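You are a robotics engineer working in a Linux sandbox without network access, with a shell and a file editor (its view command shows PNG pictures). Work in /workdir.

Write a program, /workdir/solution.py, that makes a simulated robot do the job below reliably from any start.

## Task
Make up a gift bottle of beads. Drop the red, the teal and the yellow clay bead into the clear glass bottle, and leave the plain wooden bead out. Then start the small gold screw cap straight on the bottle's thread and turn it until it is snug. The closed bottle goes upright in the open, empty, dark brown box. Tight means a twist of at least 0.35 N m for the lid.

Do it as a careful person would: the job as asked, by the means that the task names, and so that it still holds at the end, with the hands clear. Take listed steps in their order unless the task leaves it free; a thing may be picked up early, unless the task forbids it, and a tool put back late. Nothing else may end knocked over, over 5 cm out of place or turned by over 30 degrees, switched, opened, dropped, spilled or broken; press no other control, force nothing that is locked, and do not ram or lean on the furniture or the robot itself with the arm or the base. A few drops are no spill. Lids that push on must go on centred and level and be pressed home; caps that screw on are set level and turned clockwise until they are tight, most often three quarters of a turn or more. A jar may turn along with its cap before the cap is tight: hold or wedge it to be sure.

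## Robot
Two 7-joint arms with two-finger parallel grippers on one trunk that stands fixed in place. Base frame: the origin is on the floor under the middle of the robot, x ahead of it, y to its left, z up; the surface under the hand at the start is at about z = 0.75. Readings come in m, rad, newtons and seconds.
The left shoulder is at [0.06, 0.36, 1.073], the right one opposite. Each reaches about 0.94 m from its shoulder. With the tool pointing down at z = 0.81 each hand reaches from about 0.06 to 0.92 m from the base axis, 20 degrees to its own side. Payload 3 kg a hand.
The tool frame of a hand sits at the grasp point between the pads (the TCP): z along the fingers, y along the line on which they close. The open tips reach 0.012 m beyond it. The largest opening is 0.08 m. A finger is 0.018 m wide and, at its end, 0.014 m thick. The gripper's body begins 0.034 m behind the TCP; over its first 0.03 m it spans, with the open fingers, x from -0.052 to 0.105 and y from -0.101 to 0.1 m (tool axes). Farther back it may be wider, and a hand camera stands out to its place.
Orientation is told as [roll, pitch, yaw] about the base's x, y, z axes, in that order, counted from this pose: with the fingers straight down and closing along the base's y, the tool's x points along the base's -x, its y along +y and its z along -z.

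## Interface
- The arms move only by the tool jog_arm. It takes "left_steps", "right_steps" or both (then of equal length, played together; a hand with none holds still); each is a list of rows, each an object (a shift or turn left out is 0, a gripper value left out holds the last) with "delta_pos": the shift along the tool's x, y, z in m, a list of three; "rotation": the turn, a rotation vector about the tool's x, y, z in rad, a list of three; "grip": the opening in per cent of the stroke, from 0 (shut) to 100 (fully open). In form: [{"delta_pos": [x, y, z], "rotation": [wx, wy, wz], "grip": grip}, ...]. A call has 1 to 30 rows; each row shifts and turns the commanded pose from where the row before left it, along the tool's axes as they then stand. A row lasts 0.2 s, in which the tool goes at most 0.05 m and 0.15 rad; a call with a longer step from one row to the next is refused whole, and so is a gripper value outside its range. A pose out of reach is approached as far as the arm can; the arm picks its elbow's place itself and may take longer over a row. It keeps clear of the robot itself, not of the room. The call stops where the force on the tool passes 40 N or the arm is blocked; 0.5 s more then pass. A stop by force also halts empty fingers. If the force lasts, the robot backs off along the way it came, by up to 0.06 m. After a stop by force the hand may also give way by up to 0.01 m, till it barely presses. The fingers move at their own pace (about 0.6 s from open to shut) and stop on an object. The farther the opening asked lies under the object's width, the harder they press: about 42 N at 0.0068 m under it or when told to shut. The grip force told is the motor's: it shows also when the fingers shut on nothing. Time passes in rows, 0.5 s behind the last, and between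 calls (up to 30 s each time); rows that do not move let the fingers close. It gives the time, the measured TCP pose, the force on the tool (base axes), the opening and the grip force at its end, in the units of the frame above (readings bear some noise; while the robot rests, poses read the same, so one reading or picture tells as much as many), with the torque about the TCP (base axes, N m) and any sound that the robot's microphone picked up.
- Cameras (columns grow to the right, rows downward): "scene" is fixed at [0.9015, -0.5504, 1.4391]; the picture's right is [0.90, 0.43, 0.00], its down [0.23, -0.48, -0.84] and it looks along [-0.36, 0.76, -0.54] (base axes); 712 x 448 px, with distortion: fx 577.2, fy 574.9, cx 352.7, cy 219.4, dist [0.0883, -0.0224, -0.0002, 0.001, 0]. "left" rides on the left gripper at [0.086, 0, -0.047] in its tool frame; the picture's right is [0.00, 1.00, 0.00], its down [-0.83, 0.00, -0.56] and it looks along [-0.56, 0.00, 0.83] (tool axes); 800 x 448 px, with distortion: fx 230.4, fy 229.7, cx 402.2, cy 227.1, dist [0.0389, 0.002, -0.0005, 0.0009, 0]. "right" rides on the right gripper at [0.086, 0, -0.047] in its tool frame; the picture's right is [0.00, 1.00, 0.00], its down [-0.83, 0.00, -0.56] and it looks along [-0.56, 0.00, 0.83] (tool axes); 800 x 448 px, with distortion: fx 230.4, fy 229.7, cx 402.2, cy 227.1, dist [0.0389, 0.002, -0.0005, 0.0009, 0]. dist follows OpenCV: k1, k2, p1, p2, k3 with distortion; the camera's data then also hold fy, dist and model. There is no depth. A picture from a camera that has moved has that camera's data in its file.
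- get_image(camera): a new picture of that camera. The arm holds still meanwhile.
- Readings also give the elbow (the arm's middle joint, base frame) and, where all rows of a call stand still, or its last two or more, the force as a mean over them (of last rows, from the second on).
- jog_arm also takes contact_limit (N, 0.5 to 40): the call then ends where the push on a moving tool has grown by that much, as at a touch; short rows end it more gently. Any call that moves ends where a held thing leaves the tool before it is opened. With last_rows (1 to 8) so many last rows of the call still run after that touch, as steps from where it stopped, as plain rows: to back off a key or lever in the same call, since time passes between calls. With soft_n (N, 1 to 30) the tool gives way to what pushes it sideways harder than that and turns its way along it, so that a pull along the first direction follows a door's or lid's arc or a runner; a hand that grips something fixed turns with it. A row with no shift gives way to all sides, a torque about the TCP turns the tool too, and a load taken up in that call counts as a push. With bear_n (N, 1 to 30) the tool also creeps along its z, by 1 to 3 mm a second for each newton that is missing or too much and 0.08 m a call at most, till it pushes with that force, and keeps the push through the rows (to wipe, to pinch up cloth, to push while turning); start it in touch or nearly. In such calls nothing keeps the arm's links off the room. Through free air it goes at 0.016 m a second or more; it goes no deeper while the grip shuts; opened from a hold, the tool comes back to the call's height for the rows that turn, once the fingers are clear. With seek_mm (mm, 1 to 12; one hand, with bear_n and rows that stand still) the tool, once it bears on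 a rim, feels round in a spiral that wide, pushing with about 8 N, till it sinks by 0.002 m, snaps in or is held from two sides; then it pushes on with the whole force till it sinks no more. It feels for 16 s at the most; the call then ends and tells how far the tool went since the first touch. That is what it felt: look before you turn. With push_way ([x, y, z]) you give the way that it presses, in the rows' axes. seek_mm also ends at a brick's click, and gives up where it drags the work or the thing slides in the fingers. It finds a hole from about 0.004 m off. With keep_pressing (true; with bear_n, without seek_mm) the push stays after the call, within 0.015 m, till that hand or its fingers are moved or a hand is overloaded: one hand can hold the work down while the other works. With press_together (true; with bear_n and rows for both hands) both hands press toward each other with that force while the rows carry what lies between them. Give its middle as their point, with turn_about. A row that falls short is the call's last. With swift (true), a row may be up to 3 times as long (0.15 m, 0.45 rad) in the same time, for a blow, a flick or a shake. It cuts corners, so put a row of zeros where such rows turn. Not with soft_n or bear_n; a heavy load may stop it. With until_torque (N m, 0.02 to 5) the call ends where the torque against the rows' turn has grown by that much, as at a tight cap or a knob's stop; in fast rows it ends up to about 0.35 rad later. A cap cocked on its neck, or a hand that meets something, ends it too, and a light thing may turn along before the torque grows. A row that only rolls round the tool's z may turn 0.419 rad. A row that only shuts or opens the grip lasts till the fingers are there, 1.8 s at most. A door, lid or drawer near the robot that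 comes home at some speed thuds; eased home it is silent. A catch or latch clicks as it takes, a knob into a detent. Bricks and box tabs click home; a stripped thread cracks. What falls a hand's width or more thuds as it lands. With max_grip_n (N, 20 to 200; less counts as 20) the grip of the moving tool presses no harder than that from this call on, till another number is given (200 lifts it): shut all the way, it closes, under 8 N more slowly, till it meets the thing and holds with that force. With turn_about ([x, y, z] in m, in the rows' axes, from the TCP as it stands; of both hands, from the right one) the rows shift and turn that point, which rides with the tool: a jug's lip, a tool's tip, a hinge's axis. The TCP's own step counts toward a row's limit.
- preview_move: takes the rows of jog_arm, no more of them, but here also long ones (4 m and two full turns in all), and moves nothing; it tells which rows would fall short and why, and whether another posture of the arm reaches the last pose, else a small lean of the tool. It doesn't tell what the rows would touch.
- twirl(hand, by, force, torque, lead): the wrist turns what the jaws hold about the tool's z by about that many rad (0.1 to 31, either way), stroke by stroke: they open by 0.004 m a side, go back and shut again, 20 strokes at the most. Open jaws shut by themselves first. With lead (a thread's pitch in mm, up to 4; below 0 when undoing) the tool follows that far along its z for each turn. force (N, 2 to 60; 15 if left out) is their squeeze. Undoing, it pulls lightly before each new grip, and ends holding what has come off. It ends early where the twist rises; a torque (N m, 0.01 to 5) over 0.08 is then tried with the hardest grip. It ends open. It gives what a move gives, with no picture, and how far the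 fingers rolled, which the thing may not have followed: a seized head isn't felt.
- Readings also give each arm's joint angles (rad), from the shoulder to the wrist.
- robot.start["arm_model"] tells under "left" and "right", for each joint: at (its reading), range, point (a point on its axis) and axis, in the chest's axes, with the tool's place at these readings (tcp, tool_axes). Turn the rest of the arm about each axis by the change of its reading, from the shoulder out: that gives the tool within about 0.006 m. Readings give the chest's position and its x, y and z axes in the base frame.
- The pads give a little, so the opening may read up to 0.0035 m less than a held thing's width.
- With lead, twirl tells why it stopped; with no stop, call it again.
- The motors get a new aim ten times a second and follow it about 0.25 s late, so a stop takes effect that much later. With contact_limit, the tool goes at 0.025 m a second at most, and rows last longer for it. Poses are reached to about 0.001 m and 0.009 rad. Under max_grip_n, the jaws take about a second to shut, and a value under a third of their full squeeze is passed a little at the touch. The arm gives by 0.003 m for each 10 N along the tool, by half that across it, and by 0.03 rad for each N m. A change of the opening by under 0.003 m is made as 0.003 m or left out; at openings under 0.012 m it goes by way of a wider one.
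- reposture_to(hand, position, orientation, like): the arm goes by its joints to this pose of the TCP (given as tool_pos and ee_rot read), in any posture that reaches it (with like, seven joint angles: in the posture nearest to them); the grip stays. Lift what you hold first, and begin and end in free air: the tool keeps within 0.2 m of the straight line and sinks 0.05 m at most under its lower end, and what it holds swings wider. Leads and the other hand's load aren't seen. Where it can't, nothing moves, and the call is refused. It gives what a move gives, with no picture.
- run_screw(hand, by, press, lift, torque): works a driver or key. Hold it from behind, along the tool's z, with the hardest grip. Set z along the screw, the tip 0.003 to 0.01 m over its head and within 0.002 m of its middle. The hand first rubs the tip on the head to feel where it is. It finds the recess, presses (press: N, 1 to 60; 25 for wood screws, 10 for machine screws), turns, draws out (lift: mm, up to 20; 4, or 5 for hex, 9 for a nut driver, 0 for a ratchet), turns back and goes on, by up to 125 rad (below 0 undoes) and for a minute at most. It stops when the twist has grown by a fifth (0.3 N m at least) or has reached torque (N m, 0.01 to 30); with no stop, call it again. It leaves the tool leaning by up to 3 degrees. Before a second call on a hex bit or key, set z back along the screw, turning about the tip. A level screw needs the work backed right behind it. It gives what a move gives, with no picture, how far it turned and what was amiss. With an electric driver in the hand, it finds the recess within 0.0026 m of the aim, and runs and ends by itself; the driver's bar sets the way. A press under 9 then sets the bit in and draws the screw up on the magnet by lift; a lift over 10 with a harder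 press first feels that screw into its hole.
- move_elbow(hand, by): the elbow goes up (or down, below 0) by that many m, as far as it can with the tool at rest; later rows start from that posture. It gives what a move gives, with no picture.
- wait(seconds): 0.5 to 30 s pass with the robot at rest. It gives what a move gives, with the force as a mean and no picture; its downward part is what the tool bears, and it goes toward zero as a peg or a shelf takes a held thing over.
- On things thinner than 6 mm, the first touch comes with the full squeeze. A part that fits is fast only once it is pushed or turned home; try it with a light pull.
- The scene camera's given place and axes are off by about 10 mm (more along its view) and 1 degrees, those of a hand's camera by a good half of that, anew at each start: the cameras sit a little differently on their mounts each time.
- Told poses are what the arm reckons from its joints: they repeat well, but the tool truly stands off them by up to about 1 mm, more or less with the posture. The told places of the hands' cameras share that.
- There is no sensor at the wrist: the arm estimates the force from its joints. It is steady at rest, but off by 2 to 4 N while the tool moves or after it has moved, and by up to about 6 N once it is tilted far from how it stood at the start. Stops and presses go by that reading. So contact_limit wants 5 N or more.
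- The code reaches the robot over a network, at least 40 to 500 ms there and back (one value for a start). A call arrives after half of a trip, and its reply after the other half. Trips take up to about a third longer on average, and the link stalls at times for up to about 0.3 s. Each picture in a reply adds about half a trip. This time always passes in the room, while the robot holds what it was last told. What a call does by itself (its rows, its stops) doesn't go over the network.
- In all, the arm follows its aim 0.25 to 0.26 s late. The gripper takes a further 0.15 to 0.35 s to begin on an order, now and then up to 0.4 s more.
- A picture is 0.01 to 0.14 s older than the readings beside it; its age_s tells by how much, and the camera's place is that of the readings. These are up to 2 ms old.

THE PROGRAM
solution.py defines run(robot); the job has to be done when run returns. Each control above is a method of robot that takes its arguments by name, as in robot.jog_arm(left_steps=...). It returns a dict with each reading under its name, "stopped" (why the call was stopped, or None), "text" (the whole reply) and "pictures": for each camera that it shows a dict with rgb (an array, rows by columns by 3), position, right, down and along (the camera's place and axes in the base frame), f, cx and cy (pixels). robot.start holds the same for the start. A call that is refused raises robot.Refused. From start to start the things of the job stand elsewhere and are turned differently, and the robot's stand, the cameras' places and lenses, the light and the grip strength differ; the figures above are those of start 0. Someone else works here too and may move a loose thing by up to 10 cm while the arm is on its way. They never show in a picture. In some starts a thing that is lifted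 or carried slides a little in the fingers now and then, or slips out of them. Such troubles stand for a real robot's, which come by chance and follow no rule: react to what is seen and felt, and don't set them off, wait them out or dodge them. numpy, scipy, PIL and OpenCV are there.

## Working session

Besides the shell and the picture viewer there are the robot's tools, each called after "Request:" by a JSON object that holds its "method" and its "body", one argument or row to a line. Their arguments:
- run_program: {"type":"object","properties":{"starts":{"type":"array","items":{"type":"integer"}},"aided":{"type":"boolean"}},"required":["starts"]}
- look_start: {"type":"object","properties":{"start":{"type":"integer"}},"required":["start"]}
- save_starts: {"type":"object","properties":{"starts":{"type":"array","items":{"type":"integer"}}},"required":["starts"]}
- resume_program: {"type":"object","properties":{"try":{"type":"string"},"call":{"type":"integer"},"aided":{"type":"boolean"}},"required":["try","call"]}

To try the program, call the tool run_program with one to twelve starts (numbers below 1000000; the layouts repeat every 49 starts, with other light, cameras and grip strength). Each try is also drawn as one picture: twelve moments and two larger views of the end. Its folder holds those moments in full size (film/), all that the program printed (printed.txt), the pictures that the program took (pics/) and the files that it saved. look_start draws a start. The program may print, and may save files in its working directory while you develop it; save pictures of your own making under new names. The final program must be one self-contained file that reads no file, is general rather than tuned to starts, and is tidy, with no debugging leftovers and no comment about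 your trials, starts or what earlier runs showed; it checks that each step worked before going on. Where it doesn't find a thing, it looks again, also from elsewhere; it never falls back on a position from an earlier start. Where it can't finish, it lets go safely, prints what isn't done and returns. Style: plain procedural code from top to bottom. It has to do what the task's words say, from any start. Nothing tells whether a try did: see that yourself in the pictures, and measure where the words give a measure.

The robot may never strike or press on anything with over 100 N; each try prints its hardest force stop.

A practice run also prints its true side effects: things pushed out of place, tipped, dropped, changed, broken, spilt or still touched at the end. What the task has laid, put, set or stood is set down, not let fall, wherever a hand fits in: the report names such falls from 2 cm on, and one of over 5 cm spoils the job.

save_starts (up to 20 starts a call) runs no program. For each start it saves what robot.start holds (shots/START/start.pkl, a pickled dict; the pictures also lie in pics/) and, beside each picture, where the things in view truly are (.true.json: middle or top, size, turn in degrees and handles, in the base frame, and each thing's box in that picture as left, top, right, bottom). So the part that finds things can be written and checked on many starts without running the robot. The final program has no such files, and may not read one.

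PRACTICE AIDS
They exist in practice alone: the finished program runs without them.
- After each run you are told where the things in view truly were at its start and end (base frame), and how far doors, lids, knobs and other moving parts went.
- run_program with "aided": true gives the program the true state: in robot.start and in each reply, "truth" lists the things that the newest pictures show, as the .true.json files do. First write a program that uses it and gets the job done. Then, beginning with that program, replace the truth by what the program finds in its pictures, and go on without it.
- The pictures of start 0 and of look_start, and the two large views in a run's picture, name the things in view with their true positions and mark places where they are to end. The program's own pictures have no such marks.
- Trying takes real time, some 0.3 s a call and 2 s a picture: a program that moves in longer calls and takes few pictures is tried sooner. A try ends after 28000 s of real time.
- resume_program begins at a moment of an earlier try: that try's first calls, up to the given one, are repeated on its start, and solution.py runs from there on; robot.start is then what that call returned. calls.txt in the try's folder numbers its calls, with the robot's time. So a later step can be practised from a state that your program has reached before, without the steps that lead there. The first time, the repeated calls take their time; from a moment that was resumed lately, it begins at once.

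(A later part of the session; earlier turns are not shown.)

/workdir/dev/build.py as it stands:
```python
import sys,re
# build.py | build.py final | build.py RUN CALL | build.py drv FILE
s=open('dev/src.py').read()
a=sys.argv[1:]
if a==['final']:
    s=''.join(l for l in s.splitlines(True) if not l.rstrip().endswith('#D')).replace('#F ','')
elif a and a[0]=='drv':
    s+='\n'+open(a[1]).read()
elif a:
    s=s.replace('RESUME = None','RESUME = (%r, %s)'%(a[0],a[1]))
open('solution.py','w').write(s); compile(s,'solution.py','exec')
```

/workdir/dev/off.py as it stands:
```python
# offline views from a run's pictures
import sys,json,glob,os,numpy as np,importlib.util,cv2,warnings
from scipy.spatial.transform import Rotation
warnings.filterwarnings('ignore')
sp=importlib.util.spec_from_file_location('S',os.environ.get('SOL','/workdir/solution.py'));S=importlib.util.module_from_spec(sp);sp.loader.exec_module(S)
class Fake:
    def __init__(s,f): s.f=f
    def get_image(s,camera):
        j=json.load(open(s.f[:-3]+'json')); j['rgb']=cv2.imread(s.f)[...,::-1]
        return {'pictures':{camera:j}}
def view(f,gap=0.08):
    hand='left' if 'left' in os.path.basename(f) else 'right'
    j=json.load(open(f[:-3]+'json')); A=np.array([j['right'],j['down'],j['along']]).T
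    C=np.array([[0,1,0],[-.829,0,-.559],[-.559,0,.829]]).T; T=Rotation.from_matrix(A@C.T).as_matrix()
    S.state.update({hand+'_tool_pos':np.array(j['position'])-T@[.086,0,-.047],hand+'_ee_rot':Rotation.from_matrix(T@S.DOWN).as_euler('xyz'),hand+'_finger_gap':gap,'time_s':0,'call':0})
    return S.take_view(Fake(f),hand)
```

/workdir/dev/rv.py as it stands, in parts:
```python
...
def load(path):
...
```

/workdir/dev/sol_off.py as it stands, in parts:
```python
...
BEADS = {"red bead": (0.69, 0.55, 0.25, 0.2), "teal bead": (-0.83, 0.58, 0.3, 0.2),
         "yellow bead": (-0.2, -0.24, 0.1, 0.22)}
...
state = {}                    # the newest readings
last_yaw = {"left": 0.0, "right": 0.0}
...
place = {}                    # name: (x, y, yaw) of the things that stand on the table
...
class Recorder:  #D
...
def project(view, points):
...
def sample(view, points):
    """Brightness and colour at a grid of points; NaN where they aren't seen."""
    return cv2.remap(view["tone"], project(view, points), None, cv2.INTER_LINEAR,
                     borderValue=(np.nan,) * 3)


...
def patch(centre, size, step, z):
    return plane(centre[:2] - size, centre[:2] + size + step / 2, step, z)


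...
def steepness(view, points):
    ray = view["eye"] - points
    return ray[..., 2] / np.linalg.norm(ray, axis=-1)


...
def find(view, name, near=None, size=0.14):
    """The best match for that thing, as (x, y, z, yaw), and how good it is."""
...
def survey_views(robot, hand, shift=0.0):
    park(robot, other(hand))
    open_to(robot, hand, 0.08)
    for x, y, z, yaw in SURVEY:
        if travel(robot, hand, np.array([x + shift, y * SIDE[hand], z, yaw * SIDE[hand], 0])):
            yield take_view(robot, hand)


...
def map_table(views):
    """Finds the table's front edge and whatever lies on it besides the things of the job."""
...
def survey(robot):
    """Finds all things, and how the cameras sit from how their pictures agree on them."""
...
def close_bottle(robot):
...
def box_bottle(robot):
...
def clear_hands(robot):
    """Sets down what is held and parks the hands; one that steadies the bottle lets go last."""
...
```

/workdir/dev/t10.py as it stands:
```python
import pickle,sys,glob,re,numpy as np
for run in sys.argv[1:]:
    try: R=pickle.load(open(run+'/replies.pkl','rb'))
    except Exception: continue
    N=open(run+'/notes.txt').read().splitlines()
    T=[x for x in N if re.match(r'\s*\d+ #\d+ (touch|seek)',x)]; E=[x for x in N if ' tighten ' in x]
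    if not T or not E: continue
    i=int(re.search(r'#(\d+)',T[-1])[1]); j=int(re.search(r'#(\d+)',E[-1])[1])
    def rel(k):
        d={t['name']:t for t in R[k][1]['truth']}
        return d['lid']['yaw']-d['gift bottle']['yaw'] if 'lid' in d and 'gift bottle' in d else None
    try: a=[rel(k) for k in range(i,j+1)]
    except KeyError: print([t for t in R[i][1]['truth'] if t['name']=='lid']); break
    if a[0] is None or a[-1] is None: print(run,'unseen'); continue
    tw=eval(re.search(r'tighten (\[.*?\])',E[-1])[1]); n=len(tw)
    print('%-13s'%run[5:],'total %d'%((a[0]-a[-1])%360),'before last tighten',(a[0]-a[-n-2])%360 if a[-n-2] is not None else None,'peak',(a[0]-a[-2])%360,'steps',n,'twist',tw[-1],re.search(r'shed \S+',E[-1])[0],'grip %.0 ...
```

Request:
{"method": "run_program", "body": {
  "starts": [501,503],
  "aided": true
}}

```text
start 501: the program ran to its end; ended at 669 s after 419 calls; force stops 0; side effects: none; picture: runs/061_start501/film.png
truly, at the start (base frame, m): clay bead middle [0.564, 0.231, 0.758], turned 27.0 degrees; gift bottle middle [0.593, -0.064, 0.814], turned -13.0 degrees; clay bead middle [0.537, -0.15, 0.758], turned 72.0 degrees; clay bead middle [0.609, -0.388, 0.758], turned -119.0 degrees; kraft gift box inside top [0.784, 0.344, 0.752], turned -44.0 degrees; lid middle [0.67, 0.1, 0.758], turned 0.0 degrees; wooden plaque middle [0.815, 0.215, 0.756], turned -90.0 degrees; kraft gift box middle [0.784, 0.344, 0.765], turned -44.0 degrees; wood bead middle [0.59, -0.28, 0.758], turned 0.0 degrees; separated paint bottle middle [0.895, 0.25, 0.8], turned -90.0 degrees
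truly, at the end (base frame, m): clay bead middle [0.564, 0.231, 0.758], turned 27.0 degrees; gift bottle middle [0.608, -0.122, 0.814], turned -8.0 degrees; clay bead middle [0.537, -0.15, 0.758], turned 72.0 degrees; clay bead middle [0.609, -0.388, 0.758], turned -119.0 degrees; kraft gift box inside top [0.784, 0.344, 0.752], turned -44.0 degrees; wood bead middle [0.59, -0.28, 0.758], turned 0.0 degrees
stood [([0.63, 0.091, 0.758], 180)] axis 2.41
   scores [0.18, 0.14, 0.27, 0.26, 0.23, 0.18, 0.12, 0.35, 0.19, 0.4] 0
   scores [0.18, 0.14, 0.22, 0.15, 0.2, 0.2, 0.22, 0.4, 0.23, 0.31] 0
   scores [0.17, 0.16, 0.2, 0.2, 0.21, 0.2, 0.13, 0.49, 0.21, 0.26] 0
after [([0.668, 0.081, 0.758], 0)] [0.668 0.081 0.   ]
stood [([0.677, -0.008, 0.77], 90)] axis 1.41
   scores [0.57, 0.14, 0.63, 0.54, 0.7, 0.29, 0.19, 0.55, 0.64, 0.66] 4
   scores [0.23, 0.18, 0.3, 0.21, 0.26, 0.19, 0.19, 0.37, 0.22, 0.64] 1
   scores [0.22, 0.15, 0.29, 0.18, 0.3, 0.29, 0.26, 0.26, 0.22, 0.61] 1
after [([0.669, 0.08, 0.758], 0)] [0.669 0.08  0.   ]

start 503: the program ran to its end; ended at 459 s after 301 calls; force stops 0; side effects: none; picture: runs/061_start503/film.png
truly, at the start (base frame, m): clay bead middle [0.553, 0.089, 0.758], turned 112.0 degrees; gift bottle middle [0.547, -0.059, 0.814], turned 138.0 degrees; clay bead middle [0.658, -0.22, 0.758], turned -170.0 degrees; clay bead middle [0.584, -0.196, 0.758], turned -95.0 degrees; kraft gift box inside top [0.584, 0.307, 0.752], turned 84.0 degrees; wood bead middle [0.59, -0.38, 0.758], turned 0.0 degrees; badge back middle [0.82, -0.21, 0.753], turned -90.0 degrees; separated paint bottle middle [0.895, 0.15, 0.8], turned -90.0 degrees; plain card middle [0.85, -0.32, 0.75], turned -90.0 degrees; kraft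 gift box middle [0.584, 0.307, 0.765], turned 84.0 degrees; badge front middle [0.82, -0.13, 0.754], turned -90.0 degrees; wooden plaque middle [0.815, 0.115, 0.756], turned -90.0 degrees; lid middle [0.67, 0.0, 0.758], turned 0.0 degrees; gift tag middle [0.83, -0.445, 0.751], turned -90.0 degrees; badge back middle [0.88, -0.21, 0.753], turned -90.0 degrees
truly, at the end (base frame, m): clay bead middle [0.553, 0.089, 0.758], turned 112.0 degrees; gift bottle middle [0.546, -0.061, 0.814], turned 138.0 degrees; clay bead middle [0.658, -0.22, 0.758], turned -170.0 degrees; clay bead middle [0.584, -0.196, 0.758], turned -95.0 degrees; kraft gift box inside top [0.584, 0.307, 0.752], turned 84.0 degrees; wood bead middle [0.59, -0.38, 0.758], turned 0.0 degrees; kraft gift box middle [0.584, 0.307, 0.765], turned 84.0 degrees
truly, parts that move: paint shaker power switch turns from -7 (shut) to 7 (open) degrees: -7 at the start, -7 to -7 on the way, -7 at the end; glue gun trigger slides from 0 (shut) to 14 (open) mm: -0 at the start, -0 to -0 on the way, -0 at the end; glue gun base power switch turns from -7 (shut) to 7 (open) degrees: -7 at the start, -7 to -7 on the way, -7 at the end
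stood [([0.7, 0.037, 0.77], 90)] axis 2.36
   scores [0.21, 0.14, 0.53, 0.17, 0.43, 0.55, 0.1, 0.6, 0.18, 0.71] 1
   scores [0.21, 0.14, 0.53, 0.17, 0.43, 0.55, 0.1, 0.6, 0.18, 0.71, 0.2, 0.15, 0.21, 0.42, 0.36, 0.75, 0.1, 0.72, 0.25, 0.84] 4
   scores [0.2, 0.14, 0.16, 0.24, 0.19, 0.24, 0.08, 0.33, 0.19, 0.14] 0
after [([0.69, -0.005, 0.758], 0)] [ 0.689 -0.004  0.   ]
stood [([0.667, -0.021, 0.77], 90)] axis 1.39
   scores [0.78, 0.15, 0.77, 0.8, 0.75, 0.43, 0.12, 0.52, 0.88, 0.72] 6
   scores [0.19, 0.12, 0.18, 0.18, 0.21, 0.27, 0.09, 0.42, 0.19, 0.16] 0
after [([0.683, -0.011, 0.758], 0)] [ 0.682 -0.01   0.   ]
```

```bash
cd /workdir; cat dev/t17.out; python - <<'E'
import pickle,numpy as np
for run in('061_start501','061_start503'):
    R=pickle.load(open('runs/%s/replies.pkl'%run,'rb')); last=None; prev=None
    for i,(k,r) in enumerate(R):
        b=[t['centre'] for t in r.get('truth') or [] if t['name']=='gift bottle']
        if b:
            if last is not None and np.linalg.norm(np.array(b[0])-last)>.0009:
                for j in(i-1,i):
                    q=R[j][1]; print(run,j,R[j][0],q.get('time_s'),np.round(q.get('left_tool_pos',0),3),np.round(q.get('left_ee_rot',0),2),np.round(q.get('right_tool_pos',0),3),b[0] if j==i else last)
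            last=np.array(b[0])
E
grep -hE "stand at|stood|grasp cap on|found" runs/061*/notes.txt | cut -c1-120
cat > dev/d6.py <<'E'
import json, glob
def run(robot):
    warnings.filterwarnings("ignore", "All-NaN slice")
    robot = Recorder(robot); state.update(robot.start); last_yaw.update(left=0, right=0.6)
    survey(robot)
    place.pop("cap", None); [place.pop(b, None) for b in BEADS]
    views = [*survey_views(robot, "left"), *survey_views(robot, "right")]
    place["cap"] = np.array([0.587, 0.032, 0]); map_table(views); place["cap"] = np.array([0.67, 0, 0])
    try: close_bottle(robot); box_bottle(robot); print("done")
    except RuntimeError as e: print(e)
    pickle.dump(robot.replies, open("replies.pkl", "wb"))
    clear_hands(robot)
E
python dev/build.py drv dev/d6.py
```

```text
bottle [(3, 1), (4, 4), (5, 9), (6, 12), (7, 18), (8, 4)]
fallen bottle [(0, 44), (1, 4)]
cap [(6, 1), (7, 4), (8, 8), (9, 30), (10, 5)]
upturned cap [(0, 46), (1, 2)]
cap on edge [(0, 48)]
least margins 3 6
061_start501 249 wait 397.3 [0.668 0.006 0.789] [0.   1.16 1.42] [ 0.45  -0.4    1.101] [ 0.593 -0.064  0.814]
061_start501 250 jog_arm 399.5 [0.669 0.006 0.929] [0.01 1.16 1.42] [ 0.45  -0.4    1.101] [0.608, -0.122, 0.814]
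061_start503 253 jog_arm 382.9 [ 0.661 -0.02   0.931] [-0.    0.   -1.62] [ 0.45  -0.401  1.101] [ 0.547 -0.059  0.814]
061_start503 254 jog_arm 390.1 [ 0.661 -0.021  0.772] [-0.    0.   -1.62] [ 0.45  -0.401  1.1  ] [0.546, -0.061, 0.814]
 134 #92 found upturned cap [0.6296, 0.0915, 0.0] [1, 6, 0] err [-0.4, 0.5]
 214 #145 found upturned cap [0.6302, 0.0902, 0.0] [1, 5, 0] err [0.2, 0.2]
 353 #226 found cap [0.6679, 0.0813, 0.0] [8, 0, 0] err [-0.1, 0.3]
 442 #292 found cap on edge [0.6731, -0.0076, -1.7208] [1, 0, 4] err [-3.9, 0.4]
 468 #300 grasp cap on edge left [0.6738, -0.0026, 0.772, -1.7208, 0.0] gap 0.0386 F 32.1
 468 #300 stand at [0.6676, 0.082, 0.77, 1.79, -0.7]
 512 #334 found upturned cap [0.6216, 0.0681, 0.0] [1, 5, 1] err [-0.4, 0.1]
 653 #413 found cap [0.6686, 0.0801, 0.0] [9, 0, 1] err [-0.4, 0.1]
 185 #133 found cap on edge [0.6978, 0.0351, -0.7236] [0, 0, 4] err [-2.2, -1.9]
 222 #141 grasp cap on edge left [0.694, 0.0384, 0.772, -0.7236, 0.0] gap 0.0389 F 39.5
 222 #141 stand at [0.6973, -0.0231, 0.77, 1.9186, -0.7]
 239 #152 stood [0.6965, -0.0222, 0.7749, 1.9193, -0.693] stopped in row 12 (left hand): the force on the tool changed b
 285 #193 found cap [0.6886, -0.0036, 0.0] [8, 0, 0] err [-1.4, 1.4]
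 364 #248 found cap on edge [0.6609, -0.0201, -1.6208] [1, 0, 6] err [-6.1, 0.9]
 392 #255 grasp cap on edge left [0.6609, -0.0201, 0.772, -1.6208, 0.0] gap 0.0385 F 39.0
 392 #255 stand at [0.6973, -0.0231, 0.77, 1.9186, -0.7]
 407 #262 stood [0.6983, -0.0233, 0.7709, 1.9162, -0.702] None
 445 #295 found cap [0.6815, -0.0099, 0.0] [8, 0, 0] err [-1.5, 1.1]
```

Request:
{"method": "resume_program", "body": {
  "try": "059_start433",
  "call": 170,
  "aided": true
}}

```text
start 433: the program ran to its end; ended at 965 s after 417 calls; force stops 0; side effects: none; picture: runs/062_start433/film.png
truly, at the start (base frame, m): clay bead middle [0.597, -0.147, 0.758], turned 161.0 degrees; gift bottle middle [0.708, -0.357, 0.814], turned -132.0 degrees; clay bead middle [0.709, -0.223, 0.758], turned -155.0 degrees; clay bead middle [0.615, -0.294, 0.758], turned -163.0 degrees; kraft gift box inside top [0.644, 0.094, 0.752], turned -88.0 degrees; kraft gift box middle [0.644, 0.094, 0.765], turned -88.0 degrees; lid middle [0.67, 0.0, 0.758], turned 0.0 degrees; wood bead middle [0.59, -0.38, 0.758], turned 0.0 degrees
truly, at the end (base frame, m): clay bead middle [0.65, 0.112, 0.764], turned 137.0 degrees; gift bottle middle [0.654, 0.098, 0.816], turned -139.0 degrees; clay bead middle [0.665, 0.09, 0.766], turned -161.0 degrees; clay bead middle [0.636, 0.096, 0.766], turned 105.0 degrees; kraft gift box inside top [0.653, 0.096, 0.752], turned -92.0 degrees; wood bead middle [0.59, -0.38, 0.758], turned 0.0 degrees; lid middle [0.654, 0.098, 0.875], turned 87.0 degrees
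truly, parts that move: paint shaker power switch turns from -7 (shut) to 7 (open) degrees: -7 at the start, -7 to -7 on the way, -7 at the end; roller embosser plate slides from 0 (shut) to 250 (open) mm: 0 at the start, 0 to 0 on the way, 0 at the end; roller embosser folder turns from 0 (shut) to 110 (open) degrees: -0 at the start, -0 to -0 on the way, -0 at the end; glue gun trigger slides from 0 (shut) to 14 (open) mm: -0 at the start, -0 to -0 on the way, -0 at the end
done
```

```bash
cd /workdir; grep -E "found|FAILED|grasp cap|stood|LOST|tighten|turned" runs/062_start433/notes.txt | cut -c1-125; python dev/build.py final; cp solution.py dev/final_063.py; cp dev/src.py dev/src_063.py; wc -l solution.py; awk 'length>100' solution.py | wc -l; grep -nE "note\(|#D|#F|pickle|open\(|truth|imwrite|stand_up" solution.py; diff dev/final_056.py solution.py | grep -c '^[<>]'
```

```text
 558 #170 found cap on edge [0.5904, 0.0308, 1.459] [0, 1, 8] err [-4.6, -0.2]
 588 #182 grasp cap on edge left [0.5898, 0.0258, 0.772, -1.6826, 0.0] gap 0.0382 F 26.3
 607 #191 stood [0.5617, 0.0963, 0.7697, 2.1075, -0.7] None
 653 #225 found cap [0.5545, 0.1149, 0.0] [7, 0, 0] 
 685 #237 grasp cap left [0.5545, 0.1146, 0.7655, -0.7548, 0.0] gap 0.0388 F 26.8
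 704 #244 grasp cap left [0.5548, 0.114, 0.7655, 0.816, 0.0] gap 0.0388 F 26.3
 806 #304 tighten [0.48, 0.52, 0.57, 0.58, 0.52, 0.54, 0.35, 0.4, 0.3, 0.35, 0.44, 0.4, 0.42, 0.31, 0.26, 0.28, 0.3, 0.41, 0.
 856 #341 tighten [0.3, 0.26, 0.28, 0.4, 0.44, 0.4, 0.42, 0.43, 0.31, 0.35, 0.41, 0.37, 0.36, 0.3, 0.22, 0.22, 0.24, 0.45, 0.
 899 #373 tighten [0.35, 0.27, 0.26, 0.36, 0.4, 0.43, 0.5, 0.5, 0.44, 0.43, 0.43, 0.39, 0.36, 0.34, 0.25, 0.25, 0.22, 0.59, 0
 899 #373 turned 6.5247
1257 solution.py
0
99
```

```bash
cd /workdir; python dev/t10.py runs/062_start433; grep tighten runs/062_start433/notes.txt | sed 's/.*\] //'
```

```text
062_start433  total 270 before last tighten 270.0 peak 271.0 steps 20 twist 0.62 shed 0.63 grip 26
shed 0.30 0.8813
shed 0.30 0.8813
shed 0.63 0.8817
```

Request:
{"method": "run_program", "body": {
  "starts": [531,543,554,576,585,597,608,619,623,634,641,652]
}}

```text
start 531: the program ran to its end; ended at 422 s after 280 calls; force stops 0; side effects: none; picture: runs/063_start531/film.png
truly, at the start (base frame, m): clay bead middle [0.597, -0.147, 0.758], turned 161.0 degrees; gift bottle middle [0.708, -0.357, 0.814], turned -132.0 degrees; clay bead middle [0.709, -0.223, 0.758], turned -155.0 degrees; clay bead middle [0.615, -0.294, 0.758], turned -163.0 degrees; kraft gift box inside top [0.644, 0.094, 0.752], turned -88.0 degrees; wood bead middle [0.59, -0.38, 0.758], turned 0.0 degrees
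truly, at the end (base frame, m): clay bead middle [0.662, 0.091, 0.764], turned 142.0 degrees; gift bottle middle [0.645, 0.097, 0.816], turned -132.0 degrees; clay bead middle [0.628, 0.092, 0.766], turned 39.0 degrees; clay bead middle [0.648, 0.106, 0.766], turned 134.0 degrees; kraft gift box inside top [0.644, 0.094, 0.752], turned -88.0 degrees; wood bead middle [0.59, -0.38, 0.758], turned 0.0 degrees; lid middle [0.645, 0.097, 0.875], turned -173.0 degrees
truly, parts that move: paint shaker power switch turns from -7 (shut) to 7 (open) degrees: -7 at the start, -7 to -7 on the way, -7 at the end; roller embosser plate slides from 0 (shut) to 250 (open) mm: 0 at the start, 0 to 0 on the way, 0 at the end; roller embosser folder turns from 0 (shut) to 110 (open) degrees: -0 at the start, -0 to -0 on the way, -0 at the end
done

start 543: the program ran to its end; ended at 481 s after 276 calls; force stops 0; side effects: none; picture: runs/063_start543/film.png
truly, at the start (base frame, m): clay bead middle [0.617, 0.144, 0.758], turned 79.0 degrees; gift bottle middle [0.77, -0.153, 0.814], turned -154.0 degrees; clay bead middle [0.822, -0.328, 0.758], turned 127.0 degrees; clay bead middle [0.725, -0.288, 0.758], turned 80.0 degrees; kraft gift box inside top [0.649, 0.369, 0.752], turned 155.0 degrees; wood bead middle [0.64, -0.33, 0.758], turned 0.0 degrees
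truly, at the end (base frame, m): clay bead middle [0.662, 0.381, 0.764], turned -127.0 degrees; gift bottle middle [0.651, 0.369, 0.816], turned -150.0 degrees; clay bead middle [0.633, 0.364, 0.766], turned -49.0 degrees; clay bead middle [0.64, 0.385, 0.766], turned 107.0 degrees; kraft gift box inside top [0.649, 0.369, 0.752], turned 155.0 degrees; lid middle [0.651, 0.369, 0.875], turned 176.0 degrees; kraft gift box middle [0.649, 0.369, 0.765], turned 155.0 degrees; wood bead middle [0.64, -0.33, 0.758], turned 0.0 degrees
truly, parts that move: roller embosser plate slides from 0 (shut) to 250 (open) mm: 0 at the start, 0 to 0 on the way, 0 at the end; roller embosser folder turns from 0 (shut) to 110 (open) degrees: -0 at the start, -0 to -0 on the way, -0 at the end
done

start 554: the program ran to its end; ended at 362 s after 223 calls; force stops 0; side effects: none; picture: runs/063_start554/film.png
truly, at the start (base frame, m): clay bead middle [0.617, 0.051, 0.758], turned 157.0 degrees; gift bottle middle [0.594, -0.205, 0.814], turned 65.0 degrees; clay bead middle [0.651, 0.001, 0.758], turned -174.0 degrees; clay bead middle [0.768, -0.211, 0.758], turned 68.0 degrees; kraft gift box inside top [0.606, 0.172, 0.752], turned -14.0 degrees; kraft gift box middle [0.606, 0.172, 0.765], turned -14.0 degrees; lid middle [0.67, 0.05, 0.758], turned 0.0 degrees; wooden plaque middle [0.815, 0.165, 0.756], turned -90.0 degrees
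truly, at the end (base frame, m): clay bead middle [0.602, 0.168, 0.764], turned 171.0 degrees; gift bottle middle [0.607, 0.173, 0.816], turned 64.0 degrees; clay bead middle [0.615, 0.188, 0.764], turned -51.0 degrees; clay bead middle [0.623, 0.168, 0.766], turned 112.0 degrees; kraft gift box inside top [0.606, 0.172, 0.752], turned -14.0 degrees; lid middle [0.607, 0.173, 0.875], turned 84.0 degrees; wood bead middle [0.59, -0.33, 0.758], turned 0.0 degrees; kraft gift box middle [0.606, 0.172, 0.765], turned -14.0 degrees
truly, parts that move: glue gun trigger slides from 0 (shut) to 14 (open) mm: -0 at the start, -0 to -0 on the way, -0 at the end
done

start 576: the program ran to its end; ended at 374 s after 203 calls; force stops 0; side effects: none; picture: runs/063_start576/film.png
truly, at the start (base frame, m): clay bead middle [0.69, 0.176, 0.758], turned 178.0 degrees; gift bottle middle [0.543, -0.124, 0.814], turned -17.0 degrees; clay bead middle [0.656, -0.06, 0.758], turned -95.0 degrees; clay bead middle [0.657, -0.369, 0.758], turned 124.0 degrees; kraft gift box inside top [0.591, 0.162, 0.752], turned 82.0 degrees; kraft gift box middle [0.591, 0.162, 0.765], turned 82.0 degrees
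truly, at the end (base frame, m): clay bead middle [0.592, 0.15, 0.764], turned -168.0 degrees; gift bottle middle [0.592, 0.165, 0.816], turned -18.0 degrees; clay bead middle [0.608, 0.17, 0.766], turned 77.0 degrees; clay bead middle [0.588, 0.171, 0.766], turned 69.0 degrees; kraft gift box inside top [0.591, 0.162, 0.752], turned 82.0 degrees; lid middle [0.592, 0.165, 0.875], turned 46.0 degrees; wood bead middle [0.59, -0.33, 0.758], turned 0.0 degrees; kraft gift box middle [0.591, 0.162, 0.765], turned 82.0 degrees
truly, parts that move: glue gun trigger slides from 0 (shut) to 14 (open) mm: -0 at the start, -0 to -0 on the way, -0 at the end; glue gun base power switch turns from -7 (shut) to 7 (open) degrees: -7 at the start, -7 to -7 on the way, -7 at the end; paint shaker power switch turns from -7 (shut) to 7 (open) degrees: -7 at the start, -7 to -7 on the way, -7 at the end; roller embosser folder turns from 0 (shut) to 110 (open) degrees: -0 at the start, -0 to -0 on the way, -0 at the end; roller embosser plate slides from 0 (shut) to 250 (open) mm: 0 at the start, 0 to 0 on the way, 0 at the end
done

start 585: the program ran to its end; ended at 360 s after 225 calls; force stops 0; side effects: none; picture: runs/063_start585/film.png
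truly, at the start (base frame, m): clay bead middle [0.742, 0.115, 0.758], turned 65.0 degrees; gift bottle middle [0.709, -0.214, 0.814], turned -132.0 degrees; clay bead middle [0.818, -0.3, 0.758], turned 40.0 degrees; clay bead middle [0.821, -0.024, 0.758], turned 123.0 degrees; kraft gift box inside top [0.599, 0.19, 0.752], turned 73.0 degrees; wood bead middle [0.64, -0.33, 0.758], turned 0.0 degrees; kraft gift box middle [0.599, 0.19, 0.765], turned 73.0 degrees
truly, at the end (base frame, m): clay bead middle [0.602, 0.204, 0.764], turned 84.0 degrees; gift bottle middle [0.6, 0.191, 0.816], turned -132.0 degrees; clay bead middle [0.587, 0.182, 0.766], turned -46.0 degrees; clay bead middle [0.609, 0.176, 0.764], turned 104.0 degrees; kraft gift box inside top [0.599, 0.19, 0.752], turned 73.0 degrees; lid middle [0.6, 0.191, 0.875], turned 83.0 degrees; wood bead middle [0.64, -0.33, 0.758], turned 0.0 degrees; kraft gift box middle [0.599, 0.19, 0.765], turned 73.0 degrees
truly, parts that move: roller embosser plate slides from 0 (shut) to 250 (open) mm: 0 at the start, 0 to 0 on the way, 0 at the end
done

start 597: the program ran to its end; ended at 366 s after 235 calls; force stops 0; side effects: none; picture: runs/063_start597/film.png
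truly, at the start (base frame, m): clay bead middle [0.541, -0.032, 0.758], turned 75.0 degrees; gift bottle middle [0.744, 0.022, 0.814], turned 77.0 degrees; clay bead middle [0.749, -0.045, 0.758], turned -98.0 degrees; clay bead middle [0.718, -0.405, 0.758], turned 120.0 degrees; kraft gift box inside top [0.585, 0.28, 0.752], turned -87.0 degrees; kraft gift box middle [0.585, 0.28, 0.765], turned -87.0 degrees; wood bead middle [0.59, -0.33, 0.758], turned 0.0 degrees; badge back middle [0.82, -0.16, 0.753], turned -90.0 degrees; lid middle [0.67, 0.05, 0.758], turned 0.0 degrees; plain card middle [0.85, -0.27, 0.75], turned -90.0 degrees; badge front middle [0.82, -0.08, 0.754], turned -90.0 degrees; badge back middle [0.88, -0.16, 0.753], turned -90.0 degrees; gift tag middle [0.83, -0.395, 0.751], turned -90.0 degrees; badge front middle [0.88, -0.08, 0.754], turned -90.0 degrees
truly, at the end (base frame, m): clay bead middle [0.596, 0.264, 0.764], turned 118.0 degrees; gift bottle middle [0.587, 0.28, 0.816], turned 77.0 degrees; clay bead middle [0.599, 0.293, 0.766], turned 19.0 degrees; clay bead middle [0.578, 0.276, 0.766], turned 31.0 degrees; kraft gift box inside top [0.585, 0.28, 0.752], turned -87.0 degrees; lid middle [0.587, 0.28, 0.875], turned 73.0 degrees; wood bead middle [0.59, -0.33, 0.758], turned 0.0 degrees; kraft gift box middle [0.585, 0.28, 0.765], turned -87.0 degrees
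truly, parts that move: glue gun trigger slides from 0 (shut) to 14 (open) mm: -0 at the start, -0 to -0 on the way, -0 at the end; glue gun base power switch turns from -7 (shut) to 7 (open) degrees: -7 at the start, -7 to -7 on the way, -7 at the end; roller embosser folder turns from 0 (shut) to 110 (open) degrees: -0 at the start, -0 to -0 on the way, -0 at the end; roller embosser plate slides from 0 (shut) to 250 (open) mm: 0 at the start, 0 to 0 on the way, 0 at the end; roller embosser roller bearing slides from 0 (shut) to 5 (open) mm: -0 at the start, -0 to -0 on the way, -0 at the end; roller embosser roller turns from 0 (shut) to 360 (open) degrees: -0 at the start, -0 to -0 on the way, -0 at the end
done

start 608: the program ran to its end; ended at 293 s after 219 calls; force stops 0; side effects: none; picture: runs/063_start608/film.png
truly, at the start (base frame, m): clay bead middle [0.8, 0.016, 0.758], turned 105.0 degrees; gift bottle middle [0.601, -0.085, 0.814], turned 124.0 degrees; clay bead middle [0.544, -0.236, 0.758], turned 54.0 degrees; clay bead middle [0.756, -0.144, 0.758], turned -137.0 degrees; kraft gift box inside top [0.691, 0.187, 0.752], turned -91.0 degrees; kraft gift box middle [0.691, 0.187, 0.765], turned -91.0 degrees; lid middle [0.67, 0.0, 0.758], turned 0.0 degrees; wood bead middle [0.59, -0.38, 0.758], turned 0.0 degrees; wooden plaque middle [0.815, 0.115, 0.756], turned -90.0 degrees
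truly, at the end (base frame, m): clay bead middle [0.564, 0.096, 0.762], turned 1.0 degrees; gift bottle middle [0.561, 0.11, 0.814], turned 123.0 degrees; clay bead middle [0.572, 0.121, 0.764], turned -26.0 degrees; clay bead middle [0.756, -0.144, 0.758], turned -137.0 degrees; kraft gift box inside top [0.691, 0.187, 0.752], turned -91.0 degrees; wood bead middle [0.59, -0.38, 0.758], turned 0.0 degrees
truly, parts that move: paint shaker power switch turns from -7 (shut) to 7 (open) degrees: -7 at the start, -7 to -7 on the way, -7 at the end; glue gun trigger slides from 0 (shut) to 14 (open) mm: -0 at the start, -0 to -0 on the way, -0 at the end; glue gun base power switch turns from -7 (shut) to 7 (open) degrees: -7 at the start, -7 to -7 on the way, -7 at the end
stopped, because the yellow bead is nowhere to be seen; not done: beads into the bottle, cap on tight, bottle into the box

start 619: the program ran to its end; ended at 416 s after 265 calls; force stops 0; side effects: none; picture: runs/063_start619/film.png
truly, at the start (base frame, m): clay bead middle [0.717, 0.074, 0.758], turned 82.0 degrees; gift bottle middle [0.558, 0.109, 0.814], turned -47.0 degrees; clay bead middle [0.746, -0.135, 0.758], turned -168.0 degrees; clay bead middle [0.766, -0.181, 0.758], turned -10.0 degrees; kraft gift box inside top [0.675, 0.331, 0.752], turned 174.0 degrees; kraft gift box middle [0.675, 0.331, 0.765], turned 174.0 degrees; wood bead middle [0.59, -0.28, 0.758], turned 0.0 degrees; lid middle [0.67, 0.1, 0.758], turned 0.0 degrees
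truly, at the end (base frame, m): clay bead middle [0.671, 0.314, 0.764], turned -95.0 degrees; gift bottle middle [0.674, 0.331, 0.816], turned -46.0 degrees; clay bead middle [0.66, 0.336, 0.766], turned 113.0 degrees; clay bead middle [0.669, 0.314, 0.78], turned 30.0 degrees; kraft gift box inside top [0.675, 0.331, 0.752], turned 174.0 degrees; lid middle [0.674, 0.331, 0.875], turned 158.0 degrees; wood bead middle [0.59, -0.28, 0.758], turned 0.0 degrees; kraft gift box middle [0.675, 0.331, 0.765], turned 174.0 degrees
truly, parts that move: resin lamp start button slides from 0 (shut) to 2 (open) mm: -0 at the start, -0 to -0 on the way, -0 at the end; paint shaker power switch turns from -7 (shut) to 7 (open) degrees: -7 at the start, -7 to -7 on the way, -7 at the end
done

start 623: the program ran to its end; ended at 421 s after 252 calls; force stops 0; side effects: none; picture: runs/063_start623/film.png
truly, at the start (base frame, m): clay bead middle [0.583, 0.207, 0.758], turned 88.0 degrees; gift bottle middle [0.613, -0.078, 0.814], turned -169.0 degrees; clay bead middle [0.757, -0.274, 0.758], turned -98.0 degrees; clay bead middle [0.588, -0.174, 0.758], turned -147.0 degrees; kraft gift box inside top [0.685, 0.278, 0.752], turned -140.0 degrees; wood bead middle [0.59, -0.33, 0.758], turned 0.0 degrees; kraft gift box middle [0.685, 0.278, 0.765], turned -140.0 degrees
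truly, at the end (base frame, m): clay bead middle [0.667, 0.276, 0.764], turned 93.0 degrees; gift bottle middle [0.685, 0.277, 0.816], turned -172.0 degrees; clay bead middle [0.688, 0.269, 0.766], turned -128.0 degrees; clay bead middle [0.686, 0.294, 0.764], turned 10.0 degrees; kraft gift box inside top [0.685, 0.278, 0.752], turned -140.0 degrees; lid middle [0.685, 0.277, 0.875], turned -129.0 degrees; wood bead middle [0.59, -0.33, 0.758], turned 0.0 degrees; kraft gift box middle [0.685, 0.278, 0.765], turned -140.0 degrees
truly, parts that move: glue gun trigger slides from 0 (shut) to 14 (open) mm: -0 at the start, -0 to -0 on the way, -0 at the end; roller embosser plate slides from 0 (shut) to 250 (open) mm: 0 at the start, 0 to 0 on the way, 0 at the end; resin lamp start button slides from 0 (shut) to 2 (open) mm: -0 at the start, -0 to -0 on the way, -0 at the end; paint shaker power switch turns from -7 (shut) to 7 (open) degrees: -7 at the start, -7 to -7 on the way, -7 at the end
done

start 634: the program ran to its end; ended at 585 s after 313 calls; force stops 0; side effects: none; picture: runs/063_start634/film.png
truly, at the start (base frame, m): clay bead middle [0.742, 0.115, 0.758], turned 65.0 degrees; gift bottle middle [0.709, -0.214, 0.814], turned -132.0 degrees; clay bead middle [0.818, -0.3, 0.758], turned 40.0 degrees; clay bead middle [0.821, -0.024, 0.758], turned 123.0 degrees; kraft gift box inside top [0.599, 0.19, 0.752], turned 73.0 degrees; kraft gift box middle [0.599, 0.19, 0.765], turned 73.0 degrees; lid middle [0.72, 0.05, 0.758], turned 0.0 degrees; wood bead middle [0.64, -0.33, 0.758], turned 0.0 degrees
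truly, at the end (base frame, m): clay bead middle [0.604, 0.21, 0.764], turned 8.0 degrees; gift bottle middle [0.599, 0.193, 0.816], turned -126.0 degrees; clay bead middle [0.611, 0.179, 0.764], turned -44.0 degrees; clay bead middle [0.587, 0.182, 0.766], turned -92.0 degrees; kraft gift box inside top [0.599, 0.19, 0.752], turned 73.0 degrees; lid middle [0.599, 0.193, 0.875], turned 85.0 degrees; wood bead middle [0.64, -0.33, 0.758], turned 0.0 degrees; kraft gift box middle [0.599, 0.19, 0.765], turned 73.0 degrees
truly, parts that move: roller embosser plate slides from 0 (shut) to 250 (open) mm: 0 at the start, 0 to 0 on the way, 0 at the end
done

start 641: the program ran to its end; ended at 393 s after 221 calls; force stops 0; side effects: none; picture: runs/063_start641/film.png
truly, at the start (base frame, m): clay bead middle [0.617, 0.144, 0.758], turned 79.0 degrees; gift bottle middle [0.77, -0.153, 0.814], turned -154.0 degrees; clay bead middle [0.822, -0.328, 0.758], turned 127.0 degrees; clay bead middle [0.725, -0.288, 0.758], turned 80.0 degrees; kraft gift box inside top [0.649, 0.369, 0.752], turned 155.0 degrees; wood bead middle [0.64, -0.33, 0.758], turned 0.0 degrees
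truly, at the end (base frame, m): clay bead middle [0.667, 0.366, 0.764], turned 138.0 degrees; gift bottle middle [0.648, 0.367, 0.816], turned -156.0 degrees; clay bead middle [0.637, 0.365, 0.766], turned 83.0 degrees; clay bead middle [0.65, 0.384, 0.766], turned -34.0 degrees; kraft gift box inside top [0.649, 0.369, 0.752], turned 155.0 degrees; lid middle [0.648, 0.367, 0.875], turned 78.0 degrees; kraft gift box middle [0.649, 0.369, 0.765], turned 155.0 degrees; wood bead middle [0.64, -0.33, 0.758], turned 0.0 degrees
truly, parts that move: roller embosser plate slides from 0 (shut) to 250 (open) mm: 0 at the start, 0 to 0 on the way, 0 at the end; roller embosser folder turns from 0 (shut) to 110 (open) degrees: -0 at the start, -0 to -0 on the way, -0 at the end
done

start 652: the program ran to its end; ended at 382 s after 227 calls; force stops 0; side effects: none; picture: runs/063_start652/film.png
truly, at the start (base frame, m): clay bead middle [0.617, 0.051, 0.758], turned 157.0 degrees; gift bottle middle [0.594, -0.205, 0.814], turned 65.0 degrees; clay bead middle [0.651, 0.001, 0.758], turned -174.0 degrees; clay bead middle [0.768, -0.211, 0.758], turned 68.0 degrees; kraft gift box inside top [0.606, 0.172, 0.752], turned -14.0 degrees; kraft gift box middle [0.606, 0.172, 0.765], turned -14.0 degrees; lid middle [0.67, 0.05, 0.758], turned 0.0 degrees; wooden plaque middle [0.815, 0.165, 0.756], turned -90.0 degrees; separated paint bottle middle [0.895, 0.2, 0.8], turned -90.0 degrees; filled resin mould middle [0.82, 0.42, 0.758], turned -90.0 degrees
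truly, at the end (base frame, m): clay bead middle [0.615, 0.188, 0.764], turned 77.0 degrees; gift bottle middle [0.606, 0.172, 0.816], turned 65.0 degrees; clay bead middle [0.619, 0.158, 0.766], turned -127.0 degrees; clay bead middle [0.594, 0.159, 0.766], turned -45.0 degrees; kraft gift box inside top [0.606, 0.172, 0.752], turned -14.0 degrees; lid middle [0.606, 0.172, 0.875], turned 76.0 degrees; wood bead middle [0.59, -0.33, 0.758], turned 0.0 degrees; kraft gift box middle [0.606, 0.172, 0.765], turned -14.0 degrees
truly, parts that move: glue gun trigger slides from 0 (shut) to 14 (open) mm: -0 at the start, -0 to -0 on the way, -0 at the end
done
```

```bash
cd /workdir; python dev/build.py; python - <<'E'
import sys; sys.path.insert(0,'dev')
from off import *
F=[f for f in sorted(glob.glob('runs/063_start608/pics/*.png'))[3:] if 'scene' not in f]
T=[]; P=np.array([.756,-.144,0])
for i,f in enumerate(F):
    v=view(f); G=S.patch(P,.035,.0006,.758); 
    if S.steepness(v,G).mean()<.5 or np.isnan(S.sample(v,G)[58,58,0]): continue
    p,s=S.find(v,'yellow bead',P,.016); g=S.patch(p,.004,.001,.758); t=np.nanmedian(S.sample(v,g).reshape(-1,3),0)
    if i<26 and (i<10 or i>16) or i in(33,34): print(i,f[-13:-4],v['eye'].round(2),'%.2f'%s,t.round(2))
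    if i>=4 and len(T)<10: im=cv2.remap(cv2.imread(f),S.project(v,G),None,1); cv2.putText(im,str(i),(2,12),0,.45,(0,0,0)); T.append(im)
cv2.imwrite('dev/v433.png',np.hstack(T))
E
```

```text
0 /007_left [0.47 0.32 1.11] 0.04 [ 0.15 -0.2   0.05]
2 /014_left [0.57 0.17 1.03] 0.04 [ 0.11 -0.2   0.05]
3 /017_left [0.51 0.   1.11] 0.24 [ 0.26 -0.23 -0.07]
4 /021_left [0.61 0.14 1.11] 0.09 [ 0.32 -0.25  0.06]
5 028_right [ 0.47 -0.32  1.11] 0.74 [ 0.17 -0.21 -0.19]
6 032_right [ 0.55 -0.15  1.03] 0.51 [ 0.25 -0.23 -0.15]
7 034_right [ 0.57 -0.17  1.03] 0.55 [ 0.21 -0.23 -0.16]
8 039_right [0.51 0.   1.11] 0.24 [ 0.21 -0.21 -0.07]
9 041_right [ 0.61 -0.14  1.11] 0.34 [ 0.22 -0.22 -0.11]
17 076_right [ 0.62 -0.17  1.03] 0.43 [ 0.22 -0.2  -0.18]
18 081_right [0.56 0.   1.11] 0.20 [ 0.25 -0.23 -0.04]
19 084_right [ 0.66 -0.14  1.11] 0.32 [ 0.3  -0.24 -0.06]
20 090_right [ 0.53 -0.12  0.98] 0.60 [ 0.22 -0.21 -0.18]
21 107_right [0.48 0.07 0.98] 0.37 [ 0.32 -0.24 -0.07]
22 /116_left [0.71 0.03 0.96] 0.10 [ 0.36 -0.27  0.06]
23 /127_left [0.48 0.11 0.98] 0.00 [ 0.26 -0.23 -0.09]
25 /136_left [0.48 0.11 0.98] 0.04 [ 0.28 -0.25 -0.04]
33 /175_left [0.47 0.32 1.11] 0.02 [ 0.25 -0.22  0.09]
```

View /workdir/dev/v433.png

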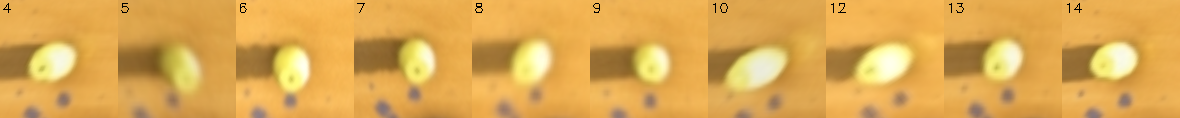

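```bash
cd /workdir && grep -n "BEADS\|def \|PALE_GOLD\|SURE" dev/src.py | head -200
```

```text
24:BEADS = {"red bead": (0.69, 0.55, 0.25, 0.2), "teal bead": (-0.83, 0.58, 0.3, 0.2),
28:PALE_GOLD = (-0.11, 0.1, 0.08, 0.22)
32:SURE = {"bottle": 0.34, "closed bottle": 0.62, "fallen bottle": 0.88, "cap": 0.48,
33:        "upturned cap": 0.78, "cap on edge": 0.6, "box": 0.3, **dict.fromkeys(BEADS, 0.7)}
41:         "box": (0.05, 0.0375, 0, 0.03), **dict.fromkeys(BEADS, (0, 0, 0.0105, 0.016))}
46:         **dict.fromkeys(BEADS, (0.0145, 0.036, 0.018, 20))}
63:def note(*a):  #D
67:    def __init__(self, robot):  #D
72:    def __getattr__(self, name):  #D
73:        def call(**k):  #D
82:def true_of(name):  #D
93:def heading(angle):
97:def wrap(angle):
101:def tool_axes(yaw, lean):
105:def measured_axes(hand):
109:def pose(hand):
117:def at_height(goal, z):
121:def jog(robot, hand, rows, **options):
132:def move(robot, hand, goal, pace=0.04, **options):
154:def reach(robot, hand, goal, pace=0.04):
165:def travel(robot, hand, goal, pace=0.04):
173:def feel(robot, hand, goal, limit=8):
179:def park(robot, hand):
185:def other(hand):
189:def open_to(robot, hand, gap):
195:def shut(robot, hand, squeeze=200):
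199:def holds(hand, name):
205:def set_mount(view, offset):
210:def project(view, points):
223:def sample(view, points):
229:def blank(view, points):
236:def blank_bottle(view, xy, foot):
241:def plane(low, high, step, z):
247:def patch(centre, size, step, z):
251:def spokes(count):
255:def steepness(view, points):
260:def take_view(robot, hand):
284:def likeness(tone, colour):
289:def ring_mean(image, inner, outer, step):
297:def peak(view, grid, score):
303:def contrast(view, points, way):
307:def find_bead(view, low, high, colour):
319:def ring_match(view, grid, count):
329:def find_bottle(view, low, high):
337:def hollow_match(view, grid, count):
342:def find_upturned_cap(view, low, high):
352:def cap_match(view, grid, count, width):
362:def find_disc(view, grid, outline):
374:def find_cap(view, low, high):
378:    return found, score * (hollow < SURE["upturned cap"])
381:def find_closed_bottle(view, low, high):
390:def box_match(view, grid, yaw, width):
405:def fit_outline(view, match, point, yaw, stages):
414:def find_box(view, low, high):
425:def glass_match(view, grid, yaw, width):
441:def band_match(view, grid, yaw, width):
449:    gold = np.mean([likeness(sample(view, points), PALE_GOLD) for points in band], 0)
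453:def fit_patches(view, grid, like, radius, match, stages):
464:def find_fallen_bottle(view, low, high):
472:def find_cap_on_edge(view, low, high):
474:    gold = likeness(sample(view, grid + [0, 0, 0.016]), PALE_GOLD)
480:def find(view, name, near=None, size=0.14):
483:    if name in BEADS:
484:        return find_bead(view, low, high, BEADS[name])
491:def spot(view, name):
493:    for size, least in ((0.016, 0.8 * SURE[name]), (0.14, SURE[name])):
504:def survey_views(robot, hand, shift=0.0):
512:def agreeing(views, name):
515:    sightings = [one for one in sightings if one[2] > SURE[name]]
522:def landing(view, ray, found):
530:def position(track):
535:def mount_misfit(offsets, views, tracks):
552:def map_table(views):
575:def survey(robot):
581:        tracks = {name: agreeing(views, name) for name in ("bottle", "cap", "box", *BEADS)}
596:def search(robot, name):
614:def shoulder(hand):
618:def distance_from(hand, xy):
622:def bearing(hand, xy):
626:def in_reach(hand, goal):
634:def distance_to(name, points):
641:def room_at(points):
647:def hand_points(gap, yaw, lean):
657:def crowding(points, ignore):
669:def poses_over(hand, xy, z, least_lean=0):
680:def grasp_cost(hand, goal, name):
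687:def plan_grasp(name, hands=tuple(SIDE)):
695:def level_pose(hand, xy, z, way):
700:def plan_hold(hand, xy, ignore=("bottle", "cap", *BEADS)):
714:def free_ground(name, points):
720:def way_is_free(name, xy):
724:def spot_cost(name, xy):
728:    for rest in (["cap", *BEADS] if name == "bottle" else ["bottle"]):
730:            wanted = 0.135 if rest in BEADS else 0.16
735:def free_spots(name, hands):
744:def cheapest(choices):
750:def better_spot(name):
762:def look_from(robot, hand, goal, name):
773:def still_there(robot, hand, name):
780:def come_over(robot, hand, goal, name):
791:def grasp(robot, hand, goal, name):
804:def release(robot, hand, gap):
810:def rock(robot, hand):
816:def let_go(robot, hand, name):
835:def set_down(robot, hand, goal, name):
845:def put_back(robot, hand):
857:def leave_bottle(robot, hand):
868:def make_room(robot, name):
892:def take_upset(robot, hand, goal, name):
898:def tip_over(robot, form):
927:def roll(robot, hand, angle):
931:def slide(robot, hand, length):
935:def face_other(robot, hand, back):
944:def hand_over(robot, giver, taker):
958:def turn_over(robot):
977:def recover(robot, name):
991:        for bead in BEADS:
998:def shows_inside(view, name):
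1011:def drop_in(robot, hand, name):
1032:def is_inside(robot, name):
1045:def add_bead(robot, name):
1063:def fill_bottle(robot):
1065:    for name in list(BEADS) * 2:
1072:def hold_bottle(robot):
1089:def take_cap(robot):
1107:def turn_cap(robot):
1117:def twist():
1122:def regrip(robot, goal):
1130:def tighten(robot):
1145:def set_cap_on(robot):
1169:def unscrew(robot, goal):
1176:def screw_on(robot):
1200:def close_bottle(robot):
1207:        if not seen or place.keys() & BEADS or not take_cap(robot):
1227:def box_offset(view, xy, foot):
1236:def lower_into_box(robot, hand, there):
1254:def is_boxed(robot, hand, there):
1262:def plan_boxing(name):
1274:def box_bottle(robot):
1295:def clear_hands(robot):
1304:def run(robot):
1311:        for name in ("box", "cap", *BEADS, "bottle"):
```

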